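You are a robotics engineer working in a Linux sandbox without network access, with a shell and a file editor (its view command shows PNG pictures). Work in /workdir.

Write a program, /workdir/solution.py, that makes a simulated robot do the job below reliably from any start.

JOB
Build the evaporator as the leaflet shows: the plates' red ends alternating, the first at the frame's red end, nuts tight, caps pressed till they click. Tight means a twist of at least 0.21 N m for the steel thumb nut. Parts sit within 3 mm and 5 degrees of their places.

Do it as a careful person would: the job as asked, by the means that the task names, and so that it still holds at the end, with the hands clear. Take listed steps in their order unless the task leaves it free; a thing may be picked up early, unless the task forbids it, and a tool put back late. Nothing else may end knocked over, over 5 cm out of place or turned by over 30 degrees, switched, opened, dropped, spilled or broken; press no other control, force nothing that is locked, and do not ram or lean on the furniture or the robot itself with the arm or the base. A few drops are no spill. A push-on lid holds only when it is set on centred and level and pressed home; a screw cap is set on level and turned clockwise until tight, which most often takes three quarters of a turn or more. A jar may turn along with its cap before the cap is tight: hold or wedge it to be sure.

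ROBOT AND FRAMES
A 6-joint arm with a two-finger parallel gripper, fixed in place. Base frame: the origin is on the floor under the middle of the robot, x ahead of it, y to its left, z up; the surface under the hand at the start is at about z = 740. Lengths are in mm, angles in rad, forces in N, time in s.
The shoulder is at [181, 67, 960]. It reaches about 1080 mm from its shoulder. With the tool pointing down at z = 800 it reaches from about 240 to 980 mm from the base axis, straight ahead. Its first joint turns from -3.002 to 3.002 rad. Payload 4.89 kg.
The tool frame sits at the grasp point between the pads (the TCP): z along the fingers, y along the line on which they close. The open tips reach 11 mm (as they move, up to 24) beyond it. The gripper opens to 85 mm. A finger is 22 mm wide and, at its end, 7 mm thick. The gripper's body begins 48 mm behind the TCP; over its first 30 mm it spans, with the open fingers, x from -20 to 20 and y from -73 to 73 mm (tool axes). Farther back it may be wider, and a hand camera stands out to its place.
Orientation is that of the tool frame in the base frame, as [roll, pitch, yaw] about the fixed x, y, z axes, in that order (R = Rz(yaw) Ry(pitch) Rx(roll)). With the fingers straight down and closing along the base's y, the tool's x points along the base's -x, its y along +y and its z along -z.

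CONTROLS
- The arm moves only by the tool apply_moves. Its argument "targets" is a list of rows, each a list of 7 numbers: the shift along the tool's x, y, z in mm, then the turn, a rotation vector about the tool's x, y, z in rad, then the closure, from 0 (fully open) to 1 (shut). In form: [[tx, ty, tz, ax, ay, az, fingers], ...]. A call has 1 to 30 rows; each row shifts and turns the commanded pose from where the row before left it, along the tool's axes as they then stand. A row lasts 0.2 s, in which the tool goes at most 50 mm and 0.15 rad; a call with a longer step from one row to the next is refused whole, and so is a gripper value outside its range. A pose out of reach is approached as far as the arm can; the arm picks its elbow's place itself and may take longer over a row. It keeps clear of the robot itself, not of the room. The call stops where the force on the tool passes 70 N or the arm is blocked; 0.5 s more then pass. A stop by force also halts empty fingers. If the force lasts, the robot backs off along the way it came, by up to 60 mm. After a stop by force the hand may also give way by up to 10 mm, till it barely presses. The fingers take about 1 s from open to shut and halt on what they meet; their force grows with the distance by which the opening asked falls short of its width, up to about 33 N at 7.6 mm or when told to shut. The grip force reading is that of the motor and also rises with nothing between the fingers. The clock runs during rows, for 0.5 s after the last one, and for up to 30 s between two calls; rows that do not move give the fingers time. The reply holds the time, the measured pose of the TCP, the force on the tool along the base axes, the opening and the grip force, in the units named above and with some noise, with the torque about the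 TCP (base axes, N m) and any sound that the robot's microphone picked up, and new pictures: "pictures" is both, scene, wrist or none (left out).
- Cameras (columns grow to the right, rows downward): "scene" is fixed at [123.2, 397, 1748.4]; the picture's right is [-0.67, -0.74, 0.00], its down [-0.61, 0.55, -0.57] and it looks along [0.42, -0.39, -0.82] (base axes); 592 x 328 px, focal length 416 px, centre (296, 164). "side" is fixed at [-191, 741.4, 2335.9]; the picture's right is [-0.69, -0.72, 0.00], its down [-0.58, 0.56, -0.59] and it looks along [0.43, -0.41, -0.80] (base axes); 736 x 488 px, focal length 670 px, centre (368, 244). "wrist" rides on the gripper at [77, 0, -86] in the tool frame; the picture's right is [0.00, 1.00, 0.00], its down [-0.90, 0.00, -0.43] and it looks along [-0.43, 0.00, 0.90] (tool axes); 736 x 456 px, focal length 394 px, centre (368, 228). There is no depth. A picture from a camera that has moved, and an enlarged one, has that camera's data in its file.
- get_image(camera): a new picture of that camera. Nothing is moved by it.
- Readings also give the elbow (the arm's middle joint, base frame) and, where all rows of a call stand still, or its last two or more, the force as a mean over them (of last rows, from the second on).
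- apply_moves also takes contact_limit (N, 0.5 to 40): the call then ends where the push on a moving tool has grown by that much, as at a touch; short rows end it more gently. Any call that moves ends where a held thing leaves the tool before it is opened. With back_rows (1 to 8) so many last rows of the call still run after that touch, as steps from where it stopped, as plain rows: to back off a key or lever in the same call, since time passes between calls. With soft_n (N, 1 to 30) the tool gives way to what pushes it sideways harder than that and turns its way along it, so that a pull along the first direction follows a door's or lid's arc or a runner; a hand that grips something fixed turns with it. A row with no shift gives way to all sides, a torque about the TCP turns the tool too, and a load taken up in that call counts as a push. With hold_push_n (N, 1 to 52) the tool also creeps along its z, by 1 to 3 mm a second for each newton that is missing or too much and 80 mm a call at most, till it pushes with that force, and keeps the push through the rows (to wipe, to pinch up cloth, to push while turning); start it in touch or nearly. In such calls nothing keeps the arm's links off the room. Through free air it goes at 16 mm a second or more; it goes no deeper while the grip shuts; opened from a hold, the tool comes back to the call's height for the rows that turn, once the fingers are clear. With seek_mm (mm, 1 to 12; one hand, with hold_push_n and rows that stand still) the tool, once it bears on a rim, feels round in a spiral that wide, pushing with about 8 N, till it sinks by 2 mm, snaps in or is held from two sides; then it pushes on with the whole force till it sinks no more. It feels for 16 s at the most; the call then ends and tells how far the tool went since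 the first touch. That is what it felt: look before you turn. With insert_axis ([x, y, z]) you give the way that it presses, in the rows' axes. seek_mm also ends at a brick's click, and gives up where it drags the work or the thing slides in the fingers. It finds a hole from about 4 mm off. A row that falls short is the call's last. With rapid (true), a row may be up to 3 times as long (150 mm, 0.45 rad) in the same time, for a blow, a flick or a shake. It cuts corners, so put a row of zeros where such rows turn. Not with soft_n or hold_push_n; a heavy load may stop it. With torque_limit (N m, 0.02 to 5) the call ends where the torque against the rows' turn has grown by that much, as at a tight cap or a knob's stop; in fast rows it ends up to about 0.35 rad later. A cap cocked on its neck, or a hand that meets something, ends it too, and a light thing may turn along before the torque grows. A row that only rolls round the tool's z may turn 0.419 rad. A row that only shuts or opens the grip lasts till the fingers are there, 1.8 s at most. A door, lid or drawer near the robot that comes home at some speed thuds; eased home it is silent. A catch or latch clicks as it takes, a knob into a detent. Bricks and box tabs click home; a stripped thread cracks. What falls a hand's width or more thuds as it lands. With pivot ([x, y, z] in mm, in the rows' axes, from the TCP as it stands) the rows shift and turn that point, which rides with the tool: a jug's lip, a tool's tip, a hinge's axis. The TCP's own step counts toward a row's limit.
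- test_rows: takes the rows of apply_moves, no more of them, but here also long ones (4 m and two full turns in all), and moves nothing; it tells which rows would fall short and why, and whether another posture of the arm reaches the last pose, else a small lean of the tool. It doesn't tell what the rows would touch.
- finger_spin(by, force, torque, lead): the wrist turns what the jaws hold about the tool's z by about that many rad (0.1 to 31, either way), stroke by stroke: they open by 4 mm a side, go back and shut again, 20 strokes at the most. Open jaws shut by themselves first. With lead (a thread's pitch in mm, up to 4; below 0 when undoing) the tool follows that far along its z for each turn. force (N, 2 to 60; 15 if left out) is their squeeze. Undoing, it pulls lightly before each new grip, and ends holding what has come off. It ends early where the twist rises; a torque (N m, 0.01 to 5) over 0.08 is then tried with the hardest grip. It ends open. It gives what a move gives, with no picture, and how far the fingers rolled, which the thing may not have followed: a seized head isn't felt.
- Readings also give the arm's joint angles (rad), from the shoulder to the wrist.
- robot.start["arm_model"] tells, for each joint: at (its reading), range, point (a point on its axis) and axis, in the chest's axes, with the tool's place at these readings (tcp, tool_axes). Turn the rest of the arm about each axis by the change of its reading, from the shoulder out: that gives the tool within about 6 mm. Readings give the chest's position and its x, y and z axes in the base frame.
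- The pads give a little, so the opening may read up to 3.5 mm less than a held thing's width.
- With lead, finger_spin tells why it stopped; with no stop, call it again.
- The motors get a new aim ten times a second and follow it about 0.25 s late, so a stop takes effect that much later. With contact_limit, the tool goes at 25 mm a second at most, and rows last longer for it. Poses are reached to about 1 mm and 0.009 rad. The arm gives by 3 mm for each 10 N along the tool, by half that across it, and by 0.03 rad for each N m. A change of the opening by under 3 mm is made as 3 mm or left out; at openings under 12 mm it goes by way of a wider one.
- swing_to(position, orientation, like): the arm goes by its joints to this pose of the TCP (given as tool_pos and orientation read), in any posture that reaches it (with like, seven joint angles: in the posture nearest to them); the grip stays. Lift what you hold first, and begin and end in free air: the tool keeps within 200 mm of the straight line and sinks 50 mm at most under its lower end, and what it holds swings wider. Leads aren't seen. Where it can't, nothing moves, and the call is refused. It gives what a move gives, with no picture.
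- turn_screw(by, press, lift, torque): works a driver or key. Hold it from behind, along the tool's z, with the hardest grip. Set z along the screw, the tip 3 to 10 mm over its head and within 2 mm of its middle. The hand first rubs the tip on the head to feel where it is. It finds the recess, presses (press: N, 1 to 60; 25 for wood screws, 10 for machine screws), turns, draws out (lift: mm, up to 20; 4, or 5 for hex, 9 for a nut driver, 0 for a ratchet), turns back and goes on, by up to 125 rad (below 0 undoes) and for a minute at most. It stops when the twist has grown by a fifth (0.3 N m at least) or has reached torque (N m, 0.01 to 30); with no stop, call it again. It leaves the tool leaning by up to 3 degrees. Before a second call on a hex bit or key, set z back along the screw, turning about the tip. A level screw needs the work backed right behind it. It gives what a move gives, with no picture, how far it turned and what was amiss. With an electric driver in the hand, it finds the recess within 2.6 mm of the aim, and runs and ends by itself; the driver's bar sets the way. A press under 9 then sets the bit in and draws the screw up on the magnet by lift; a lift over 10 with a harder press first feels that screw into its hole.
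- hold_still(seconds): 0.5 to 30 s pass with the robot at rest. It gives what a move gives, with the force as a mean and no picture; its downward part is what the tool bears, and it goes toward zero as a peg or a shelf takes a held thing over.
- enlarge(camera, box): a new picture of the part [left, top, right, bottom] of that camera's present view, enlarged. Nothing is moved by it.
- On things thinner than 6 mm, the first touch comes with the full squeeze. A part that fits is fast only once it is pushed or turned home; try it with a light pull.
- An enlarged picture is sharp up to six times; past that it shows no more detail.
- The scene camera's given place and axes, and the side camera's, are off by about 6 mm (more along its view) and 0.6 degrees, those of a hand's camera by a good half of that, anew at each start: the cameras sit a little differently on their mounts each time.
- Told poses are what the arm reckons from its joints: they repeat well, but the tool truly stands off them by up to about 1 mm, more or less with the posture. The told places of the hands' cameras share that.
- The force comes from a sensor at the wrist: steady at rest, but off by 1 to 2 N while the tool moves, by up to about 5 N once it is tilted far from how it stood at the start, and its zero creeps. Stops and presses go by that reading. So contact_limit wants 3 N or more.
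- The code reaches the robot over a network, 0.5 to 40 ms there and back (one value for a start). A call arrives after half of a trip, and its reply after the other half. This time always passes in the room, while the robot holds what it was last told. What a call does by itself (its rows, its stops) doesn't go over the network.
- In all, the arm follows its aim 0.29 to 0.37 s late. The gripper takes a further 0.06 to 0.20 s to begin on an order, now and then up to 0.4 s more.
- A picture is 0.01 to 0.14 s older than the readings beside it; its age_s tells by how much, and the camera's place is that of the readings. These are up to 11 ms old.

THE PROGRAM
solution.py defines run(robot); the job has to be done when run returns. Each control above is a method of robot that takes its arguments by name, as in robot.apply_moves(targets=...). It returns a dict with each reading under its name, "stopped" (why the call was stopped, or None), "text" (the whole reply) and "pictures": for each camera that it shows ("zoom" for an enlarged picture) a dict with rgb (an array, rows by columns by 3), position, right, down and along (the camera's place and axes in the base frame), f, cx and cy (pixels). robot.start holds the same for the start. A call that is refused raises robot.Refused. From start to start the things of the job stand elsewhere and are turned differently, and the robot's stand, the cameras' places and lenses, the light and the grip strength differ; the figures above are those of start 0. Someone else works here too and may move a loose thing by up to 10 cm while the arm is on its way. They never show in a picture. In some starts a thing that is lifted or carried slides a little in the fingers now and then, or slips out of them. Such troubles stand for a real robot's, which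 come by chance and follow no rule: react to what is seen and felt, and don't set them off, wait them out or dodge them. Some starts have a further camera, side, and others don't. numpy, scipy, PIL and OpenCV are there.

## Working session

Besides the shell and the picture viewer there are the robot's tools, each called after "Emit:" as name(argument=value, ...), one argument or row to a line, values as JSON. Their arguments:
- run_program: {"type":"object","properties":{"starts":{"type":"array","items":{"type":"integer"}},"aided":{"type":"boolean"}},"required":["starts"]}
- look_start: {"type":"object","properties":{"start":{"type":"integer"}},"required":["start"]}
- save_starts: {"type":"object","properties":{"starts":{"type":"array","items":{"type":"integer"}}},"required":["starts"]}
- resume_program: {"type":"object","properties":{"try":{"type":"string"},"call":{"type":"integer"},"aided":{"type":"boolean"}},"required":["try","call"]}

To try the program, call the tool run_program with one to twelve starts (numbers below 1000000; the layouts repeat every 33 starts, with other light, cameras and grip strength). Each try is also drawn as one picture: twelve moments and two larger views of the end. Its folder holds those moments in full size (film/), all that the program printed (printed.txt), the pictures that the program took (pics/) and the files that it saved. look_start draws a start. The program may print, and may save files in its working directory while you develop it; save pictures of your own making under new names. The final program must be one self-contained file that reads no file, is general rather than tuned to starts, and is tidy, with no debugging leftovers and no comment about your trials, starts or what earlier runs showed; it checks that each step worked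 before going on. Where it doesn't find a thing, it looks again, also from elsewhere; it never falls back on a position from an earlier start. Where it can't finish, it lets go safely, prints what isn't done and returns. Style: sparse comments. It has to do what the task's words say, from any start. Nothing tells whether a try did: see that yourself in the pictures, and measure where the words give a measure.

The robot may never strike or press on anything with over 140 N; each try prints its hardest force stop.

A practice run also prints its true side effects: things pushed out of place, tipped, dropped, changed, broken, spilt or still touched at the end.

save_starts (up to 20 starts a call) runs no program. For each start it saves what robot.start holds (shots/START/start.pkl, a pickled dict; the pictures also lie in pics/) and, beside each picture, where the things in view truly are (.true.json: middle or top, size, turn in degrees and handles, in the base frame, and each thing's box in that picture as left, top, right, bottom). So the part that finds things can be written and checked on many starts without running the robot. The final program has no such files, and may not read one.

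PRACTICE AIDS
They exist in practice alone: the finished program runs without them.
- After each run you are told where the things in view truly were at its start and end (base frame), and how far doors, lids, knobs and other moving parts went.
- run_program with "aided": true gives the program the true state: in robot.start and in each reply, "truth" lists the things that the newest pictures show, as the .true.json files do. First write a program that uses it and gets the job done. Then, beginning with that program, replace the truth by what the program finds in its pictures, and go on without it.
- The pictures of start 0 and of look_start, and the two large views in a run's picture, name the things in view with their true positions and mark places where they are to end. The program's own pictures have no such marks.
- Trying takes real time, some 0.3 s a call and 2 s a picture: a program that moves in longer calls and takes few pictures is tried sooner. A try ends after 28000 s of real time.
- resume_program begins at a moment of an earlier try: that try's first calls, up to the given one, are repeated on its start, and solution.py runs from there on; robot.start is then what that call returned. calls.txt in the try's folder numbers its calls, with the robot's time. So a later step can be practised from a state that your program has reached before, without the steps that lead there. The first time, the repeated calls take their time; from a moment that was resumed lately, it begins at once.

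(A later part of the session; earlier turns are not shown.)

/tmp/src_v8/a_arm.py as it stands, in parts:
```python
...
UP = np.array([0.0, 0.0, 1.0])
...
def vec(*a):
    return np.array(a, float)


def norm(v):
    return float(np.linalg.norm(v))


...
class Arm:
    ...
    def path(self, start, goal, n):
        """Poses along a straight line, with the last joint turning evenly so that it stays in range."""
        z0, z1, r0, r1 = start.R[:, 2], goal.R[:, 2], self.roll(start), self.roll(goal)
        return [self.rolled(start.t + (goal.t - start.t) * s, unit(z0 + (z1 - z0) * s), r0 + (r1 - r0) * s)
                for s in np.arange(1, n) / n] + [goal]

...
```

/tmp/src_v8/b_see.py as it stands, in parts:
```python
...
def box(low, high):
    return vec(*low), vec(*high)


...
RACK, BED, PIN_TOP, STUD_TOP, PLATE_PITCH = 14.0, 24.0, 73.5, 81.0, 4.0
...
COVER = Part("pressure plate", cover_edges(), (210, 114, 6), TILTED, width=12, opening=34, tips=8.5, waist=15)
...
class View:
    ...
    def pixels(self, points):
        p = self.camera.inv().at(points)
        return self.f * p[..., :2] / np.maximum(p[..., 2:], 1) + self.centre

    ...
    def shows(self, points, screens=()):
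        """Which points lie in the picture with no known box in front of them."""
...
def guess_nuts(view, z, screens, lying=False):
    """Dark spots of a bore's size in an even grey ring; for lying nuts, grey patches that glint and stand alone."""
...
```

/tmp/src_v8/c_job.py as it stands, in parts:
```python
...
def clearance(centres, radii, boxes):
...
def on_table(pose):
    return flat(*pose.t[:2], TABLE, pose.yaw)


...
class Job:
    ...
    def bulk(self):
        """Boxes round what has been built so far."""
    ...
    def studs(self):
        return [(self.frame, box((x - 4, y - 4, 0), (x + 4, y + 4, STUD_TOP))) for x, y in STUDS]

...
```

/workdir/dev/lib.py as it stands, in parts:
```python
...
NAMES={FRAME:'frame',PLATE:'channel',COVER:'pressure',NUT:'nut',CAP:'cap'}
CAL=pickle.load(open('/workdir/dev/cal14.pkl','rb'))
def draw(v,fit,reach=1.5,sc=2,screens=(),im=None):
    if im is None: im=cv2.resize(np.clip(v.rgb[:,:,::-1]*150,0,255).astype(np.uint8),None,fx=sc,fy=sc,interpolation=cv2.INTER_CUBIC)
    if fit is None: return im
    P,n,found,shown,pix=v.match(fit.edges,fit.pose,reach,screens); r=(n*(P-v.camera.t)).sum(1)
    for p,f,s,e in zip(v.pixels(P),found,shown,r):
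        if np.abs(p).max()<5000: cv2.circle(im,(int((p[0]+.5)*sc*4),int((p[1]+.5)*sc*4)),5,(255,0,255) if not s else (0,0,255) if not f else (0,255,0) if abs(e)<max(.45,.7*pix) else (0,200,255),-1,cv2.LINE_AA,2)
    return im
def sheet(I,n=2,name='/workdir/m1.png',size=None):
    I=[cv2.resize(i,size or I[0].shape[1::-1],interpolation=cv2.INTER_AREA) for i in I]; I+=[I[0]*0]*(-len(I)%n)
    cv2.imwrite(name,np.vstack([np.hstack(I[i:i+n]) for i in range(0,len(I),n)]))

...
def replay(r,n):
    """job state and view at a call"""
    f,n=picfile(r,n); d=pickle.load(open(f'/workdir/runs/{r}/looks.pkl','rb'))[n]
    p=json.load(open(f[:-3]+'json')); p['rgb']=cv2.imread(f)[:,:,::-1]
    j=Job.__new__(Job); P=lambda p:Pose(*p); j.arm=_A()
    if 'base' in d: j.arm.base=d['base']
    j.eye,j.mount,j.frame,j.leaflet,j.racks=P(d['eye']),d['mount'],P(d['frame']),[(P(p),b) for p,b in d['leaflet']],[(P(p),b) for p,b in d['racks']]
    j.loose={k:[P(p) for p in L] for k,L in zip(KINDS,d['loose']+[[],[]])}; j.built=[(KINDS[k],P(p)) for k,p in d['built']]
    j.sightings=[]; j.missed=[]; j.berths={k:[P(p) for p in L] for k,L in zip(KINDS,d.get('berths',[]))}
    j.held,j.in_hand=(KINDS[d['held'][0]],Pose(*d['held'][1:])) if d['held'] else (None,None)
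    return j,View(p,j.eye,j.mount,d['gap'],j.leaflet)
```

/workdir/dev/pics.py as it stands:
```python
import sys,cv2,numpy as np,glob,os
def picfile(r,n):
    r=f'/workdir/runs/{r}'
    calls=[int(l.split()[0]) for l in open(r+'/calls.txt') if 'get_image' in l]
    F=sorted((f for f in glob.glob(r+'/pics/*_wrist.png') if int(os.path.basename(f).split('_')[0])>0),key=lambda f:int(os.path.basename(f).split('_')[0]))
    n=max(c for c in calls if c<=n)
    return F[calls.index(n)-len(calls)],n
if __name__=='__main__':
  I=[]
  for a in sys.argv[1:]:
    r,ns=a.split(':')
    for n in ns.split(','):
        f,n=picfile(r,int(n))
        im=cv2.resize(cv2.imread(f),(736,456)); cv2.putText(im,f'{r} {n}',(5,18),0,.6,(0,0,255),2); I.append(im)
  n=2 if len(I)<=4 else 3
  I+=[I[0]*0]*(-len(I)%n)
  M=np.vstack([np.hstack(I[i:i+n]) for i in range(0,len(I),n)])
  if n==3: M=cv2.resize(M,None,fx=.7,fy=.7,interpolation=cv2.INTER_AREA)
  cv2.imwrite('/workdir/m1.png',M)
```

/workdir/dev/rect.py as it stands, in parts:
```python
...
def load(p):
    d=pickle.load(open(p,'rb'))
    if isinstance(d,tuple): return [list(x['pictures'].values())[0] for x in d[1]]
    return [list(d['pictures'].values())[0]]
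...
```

View /workdir/m1.png

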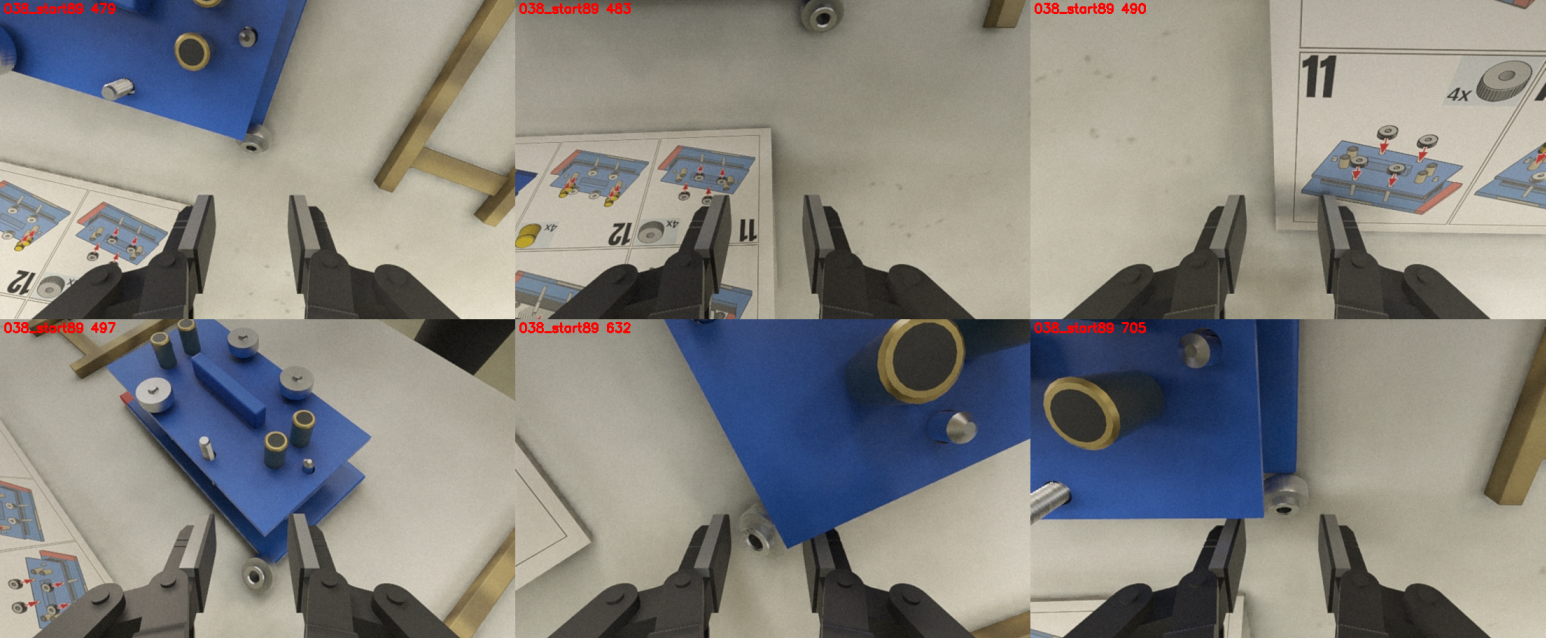

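```bash
cd /workdir && cat > dev/lean_data.py <<'EOF'
import sys,pickle,glob,os
sys.path.insert(0,'/workdir/dev')
from lib import *
CASES=[('035_start52',272,844,(724,-120,740)),('038_start89',471,704,(594,-437,740)),('037_start76',377,883,(597,-419,802)),('037_start68',465,1148,(418,-549,802)),
       ('035_start71',304,460,(552.5,-445.7,740)),('035_start77',288,700,(615.8,-432.1,740)),('032_start71',448,464,(851.5,-406.2,740)),('035_start66',292,305,(576.5,190.3,740))]
D=[]
for r,a,b,p in CASES:
    L=pickle.load(open(f'/workdir/runs/{r}/looks.pkl','rb')); seen=[]; n=0
    for c in L:
        if not a<=c<=b or L[c]['held']: continue
        j,v=replay(r,c); q=vec(*p)+14*UP
        if any(norm(v.camera.t-s)<12 for s in seen): continue
        seen.append(v.camera.t)
        uv=v.pixels(q); vis=bool(v.shows([q+d for d in ([14,0,0],[-14,0,0],[0,14,0],[0,-14,0])]).all() and v.shows(q+8*UP,j.bulk()).all())
        if vis: D.append((r,c,p,norm(q-v.camera.t))); n+=1
    print(r,len(seen),n)
pickle.dump(D,open('/workdir/dev/lean.pkl','wb'))
I=[]
for r,c,p,d in D:
    j,v=replay(r,c); im=draw(v,None,sc=1); s=int(50*v.f/d); hid=j.bulk()+j.studs() if p[2]>741 else [(j.frame, box((-122, -62, 0), (122, 62, STUD_TOP + 10)))]
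    g=[q for q in guess_nuts(v,p[2],hid,True) if p[2]<741 or clearance([on_table(q).t],0,[(j.frame,COVER.box)])<1.5]; k=[i for i,q in enumerate(g) if norm(q.t-p)<16]
    cr=cv2.resize(cv2.getRectSubPix(im,(s,s),tuple(map(float,v.pixels(vec(*p)+14*UP)))),(88,88),interpolation=cv2.INTER_CUBIC)
    cv2.putText(cr,'%s %s'%(k[0] if k else '-','%.0f'%norm(g[k[0]].t-p) if k else ''),(1,10),0,.4,(0,0,255),1); I.append(cr)
sheet(I,17)
EOF
python dev/lean_data.py
```

```text
035_start52 66 28
038_start89 56 28
037_start76 76 45
037_start68 78 49
035_start71 26 11
035_start77 85 41
032_start71 6 6
035_start66 4 4
```

View /workdir/m1.png

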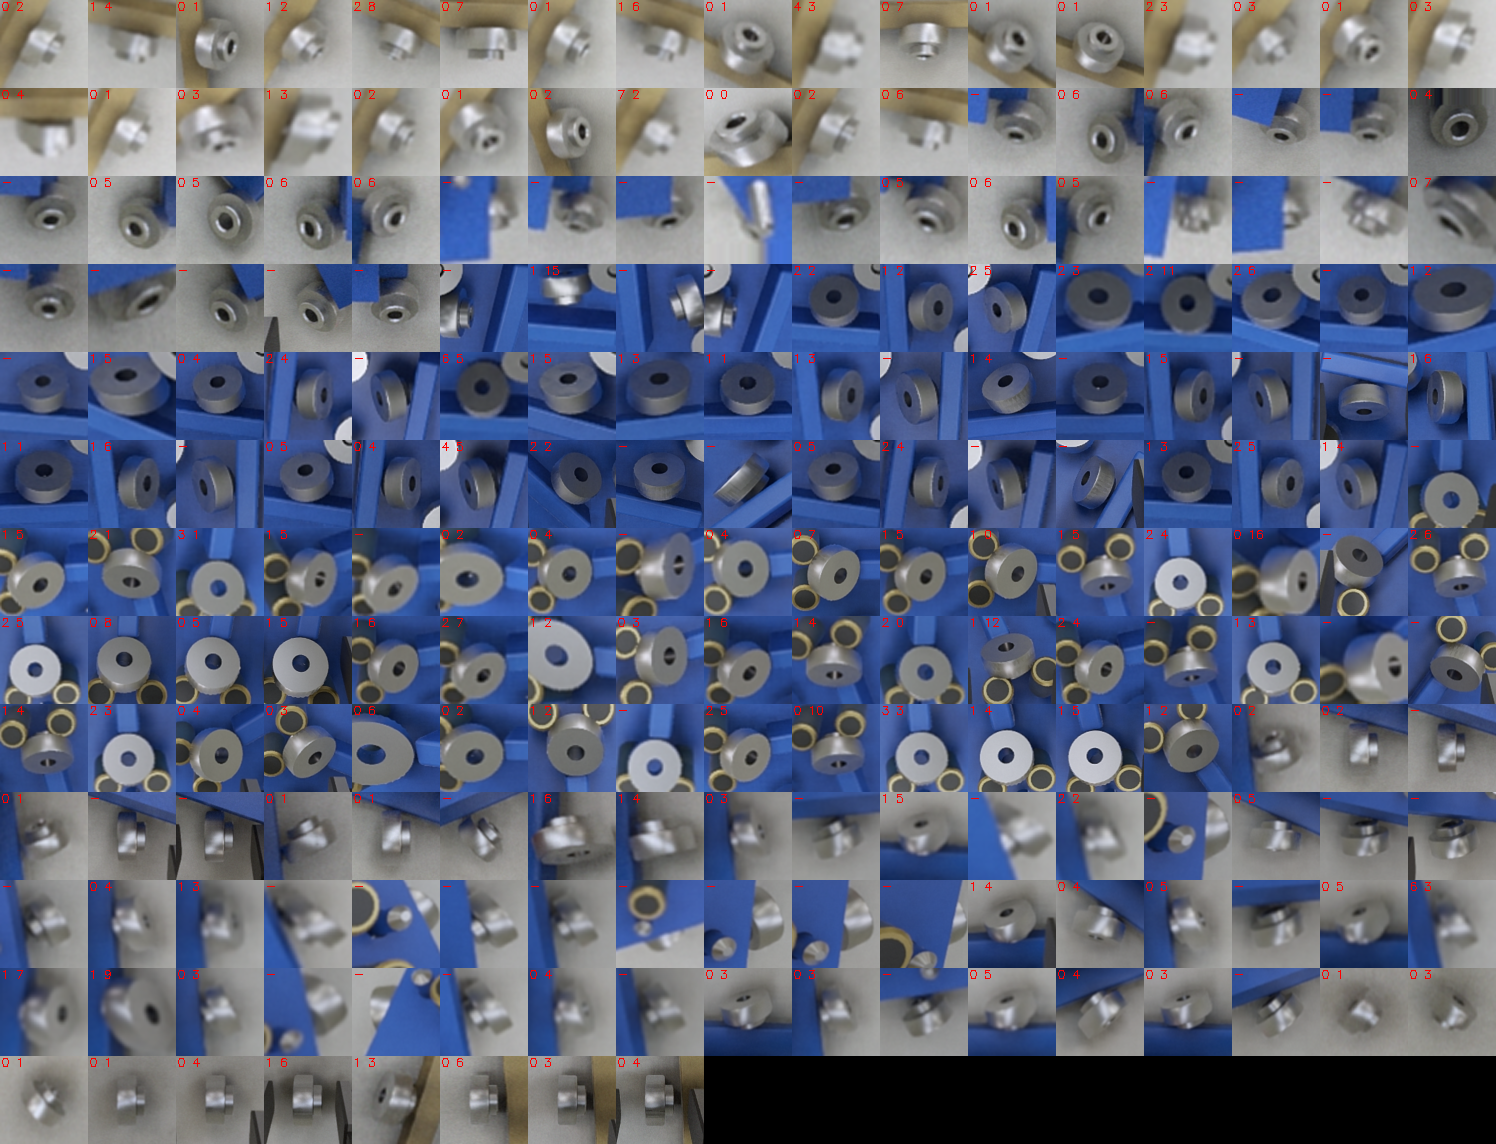

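```bash
cd /workdir && wc -l src/*.py && cat src/a_arm.py
```

```text
  213 src/a_arm.py
  480 src/b_see.py
  754 src/c_job.py
 1447 total
"""Builds the plate evaporator: channel plates, pressure plate, thumb nuts and port caps."""
from contextlib import suppress
from functools import partial
from itertools import chain, permutations, product, takewhile

import cv2
import numpy as np
from scipy.ndimage import gaussian_filter1d
from scipy.spatial.transform import Rotation

TABLE = 740.0
UP = np.array([0.0, 0.0, 1.0])
FULL_GAP = 85.3


class Failed(Exception):
    pass


# ---------------------------------------------------------------- geometry

def vec(*a):
    return np.array(a, float)


def norm(v):
    return float(np.linalg.norm(v))


def unit(v):
    return v / np.maximum(np.linalg.norm(v, axis=-1, keepdims=True), 1e-9)


def rotv(v):
    return Rotation.from_rotvec(v).as_matrix()


def turn_of(R):
    return Rotation.from_matrix(R).as_rotvec()


def rotz(a):
    return rotv(a * UP)


def down(yaw, pitch=0.0):
    """Tool axes with the fingers down; the camera looks towards yaw, and pitch swings the tips that way."""
    return rotz(yaw) @ rotv([0, -pitch, 0]) @ np.diag([-1.0, 1.0, -1.0])


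class Pose:
    def __init__(self, t, R=np.eye(3)):
        self.t, self.R = np.array(t, float), R

    def __matmul__(self, other):
        return Pose(self.at(other.t), self.R @ other.R)

    def at(self, points):
        return np.asarray(points, float) @ self.R.T + self.t

    def inv(self):
        return Pose(-self.R.T @ self.t, self.R.T)

    def shifted(self, by):
        return Pose(self.t + by, self.R)

    @property
    def yaw(self):
        return float(np.arctan2(self.R[1, 0], self.R[0, 0]))


def flat(x, y, z, yaw=0.0):
    return Pose([x, y, z], rotz(yaw))


def tip_reach(gap):
    """How far the fingertips stand beyond the TCP at an opening."""
    return np.sqrt(57.15 ** 2 - (gap / 2 - 5.2) ** 2) - 33.1


# ---------------------------------------------------------------- the arm

class Arm:
    WRIST_BACK, WRIST_LINK, WRIST_SIDE, STRETCH, ROLL_LIMIT = 242.0, 100.0, 134.0, 813.0, 2.98

    def __init__(self, robot):
        self.robot, self.read = robot, robot.start
        chest = Pose(self.read["chest position"], np.array(self.read["chest axes"], float).T)
        self.base = chest.at(self.read["arm_model"]["point"][0])
        self.closure = float(np.clip(1 - self.gap / FULL_GAP, 0, 1))
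        self.aim = self.pose
        self.sounds = []

    @property
    def pose(self):
        return Pose(self.read["tool_pos"], Rotation.from_euler("xyz", self.read["orientation"]).as_matrix())

    @property
    def gap(self):
        return self.read["finger_gap"]

    def bearing(self, point):
        d = point - self.base
        return float(np.arctan2(d[1], d[0]))

    def wrist(self, point, z):
        """The wrist's centre, and the axes that the last joint's angle is counted from."""
        centre = point - self.WRIST_BACK * z
        a = self.bearing(centre) - np.arcsin(min(1.0, self.WRIST_SIDE / norm((centre - self.base)[:2])))
        side = vec(-np.sin(a), np.cos(a), 0)
        out = unit(np.cross(z, side))
        return centre, out, np.cross(out, z), side

    def roll(self, pose):
        _, out, across, _ = self.wrist(pose.t, pose.R[:, 2])
        return float(np.arctan2(pose.R[:, 0] @ across, -pose.R[:, 0] @ out))

    def rolled(self, point, z, roll):
        _, out, across, _ = self.wrist(point, z)
        x = across * np.sin(roll) - out * np.cos(roll)
        return Pose(point, np.column_stack([x, np.cross(z, x), z]))

    def forearm_end(self, pose):
        centre, out, _, side = self.wrist(pose.t, pose.R[:, 2])
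        return centre - self.WRIST_LINK * out - self.WRIST_SIDE * side

    def reaches(self, pose):
        d = self.forearm_end(pose) - self.base
        clear_of_body = norm(d[:2]) > 230 and -1.49 - 0.00079 * norm(d[:2]) < np.arctan2(d[1], d[0]) < 2.05
        return clear_of_body and norm(d) < self.STRETCH and abs(self.roll(pose)) < self.ROLL_LIMIT

    def note(self, reply):
        self.read = reply
        self.sounds += [str(v) for k, v in reply.items() if "sound" in k or "hear" in k]

    def clicked(self):
        return any(word in sound for sound in self.sounds for word in ("click", "snap"))

    def rows(self, rows, **options):
        """Runs rows; tells whether all of them ran in full."""
        rows = [[float(v) for v in row] for row in rows]
        for i in range(0, len(rows), 30):
            self.note(self.robot.apply_moves(targets=rows[i:i + 30], **options))
            if self.read["stopped"] or any(k.startswith("out of reach") for k in self.read):
                return False
        return True

    def pulled_in(self, pose):
        """The pose, brought towards the robot or round to its front as far as it takes to reach it."""
        inward = unit((self.base - pose.t) * [1, 1, 0])
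        nearer = (pose.shifted(d * way) for d in range(0, 320, 8) for way in (inward, np.cross(inward, UP)))
        return next((p for p in nearer if self.reaches(p)), pose)

    def path(self, start, goal, n):
        """Poses along a straight line, with the last joint turning evenly so that it stays in range."""
        z0, z1, r0, r1 = start.R[:, 2], goal.R[:, 2], self.roll(start), self.roll(goal)
        return [self.rolled(start.t + (goal.t - start.t) * s, unit(z0 + (z1 - z0) * s), r0 + (r1 - r0) * s)
                for s in np.arange(1, n) / n] + [goal]

    def leg(self, start, goal, step):
        n = int(max(1, np.ceil(norm(goal.t - start.t) / step)))
        while True:
            path = self.path(start, goal, n)
            steps = [a.inv() @ b for a, b in zip([start] + path, path)]
            rows = [[*s.t, *turn_of(s.R), self.closure] for s in steps]
            most = max(norm(row[3:6]) for row in rows)
            if most < 0.145:
                return rows
            n = max(n + 1, int(n * most / 0.145))

    def move(self, *goals, step=45.0, gap=None, rest=1, **options):
        if gap is not None:
            self.closure = float(np.clip(1 - gap / FULL_GAP, 0, 1))
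        start = self.aim
        rows = [row for a, b in zip((start,) + goals, goals) for row in self.leg(a, b, step)]
        done = self.rows(rows + [[0] * 6 + [self.closure]] * rest, **options)
        goal, now = goals[-1], self.pose
        if not done and "contact_limit" in options and len(goals) == 1:
            way = unit(goal.t - start.t)
            self.aim = Pose(start.t + way * (way @ (now.t - start.t)), goal.R)
        elif not done:
            self.aim = now
        elif options:
            self.aim = goal
        else:
            self.aim = Pose((goal.t + now.t) / 2, rotv(0.3 * turn_of(now.R @ goal.R.T)) @ goal.R)
        return done

    def settle(self, goal, **options):
        """Moves, and repeats the move until the reading agrees with the goal."""
        for slack in (0.4, 0.5, 0.6, 0.7, 0.8, 0.9):
            if not self.move(goal, **options):
                return False
            now = self.pose
            if norm((now.t - goal.t)[:2]) < slack and abs(turn_of(now.R @ goal.R.T)[2]) < 0.0055:
                break
        return True

    def grip(self, gap):
        self.closure = float(np.clip(1 - gap / FULL_GAP, 0, 1))
        self.rows([[0] * 6 + [self.closure]] * 2)

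    def twist(self, angle, **options):
        """Rolls the tool round its own z."""
        n = int(np.ceil(abs(angle) / 0.4))
        done = self.rows([[0, 0, 0, 0, 0, angle / n, self.closure]] * n, **options)
        self.aim = self.aim @ Pose([0, 0, 0], rotz(angle)) if done else self.pose
        return done

    def seek(self):
        """Feels round for a hole straight below, and pushes down into it."""
        self.rows([[0] * 6 + [self.closure]] * 2, hold_push_n=8, seek_mm=4, insert_axis=(-self.pose.R[2]).tolist())
        self.aim = self.pose
```

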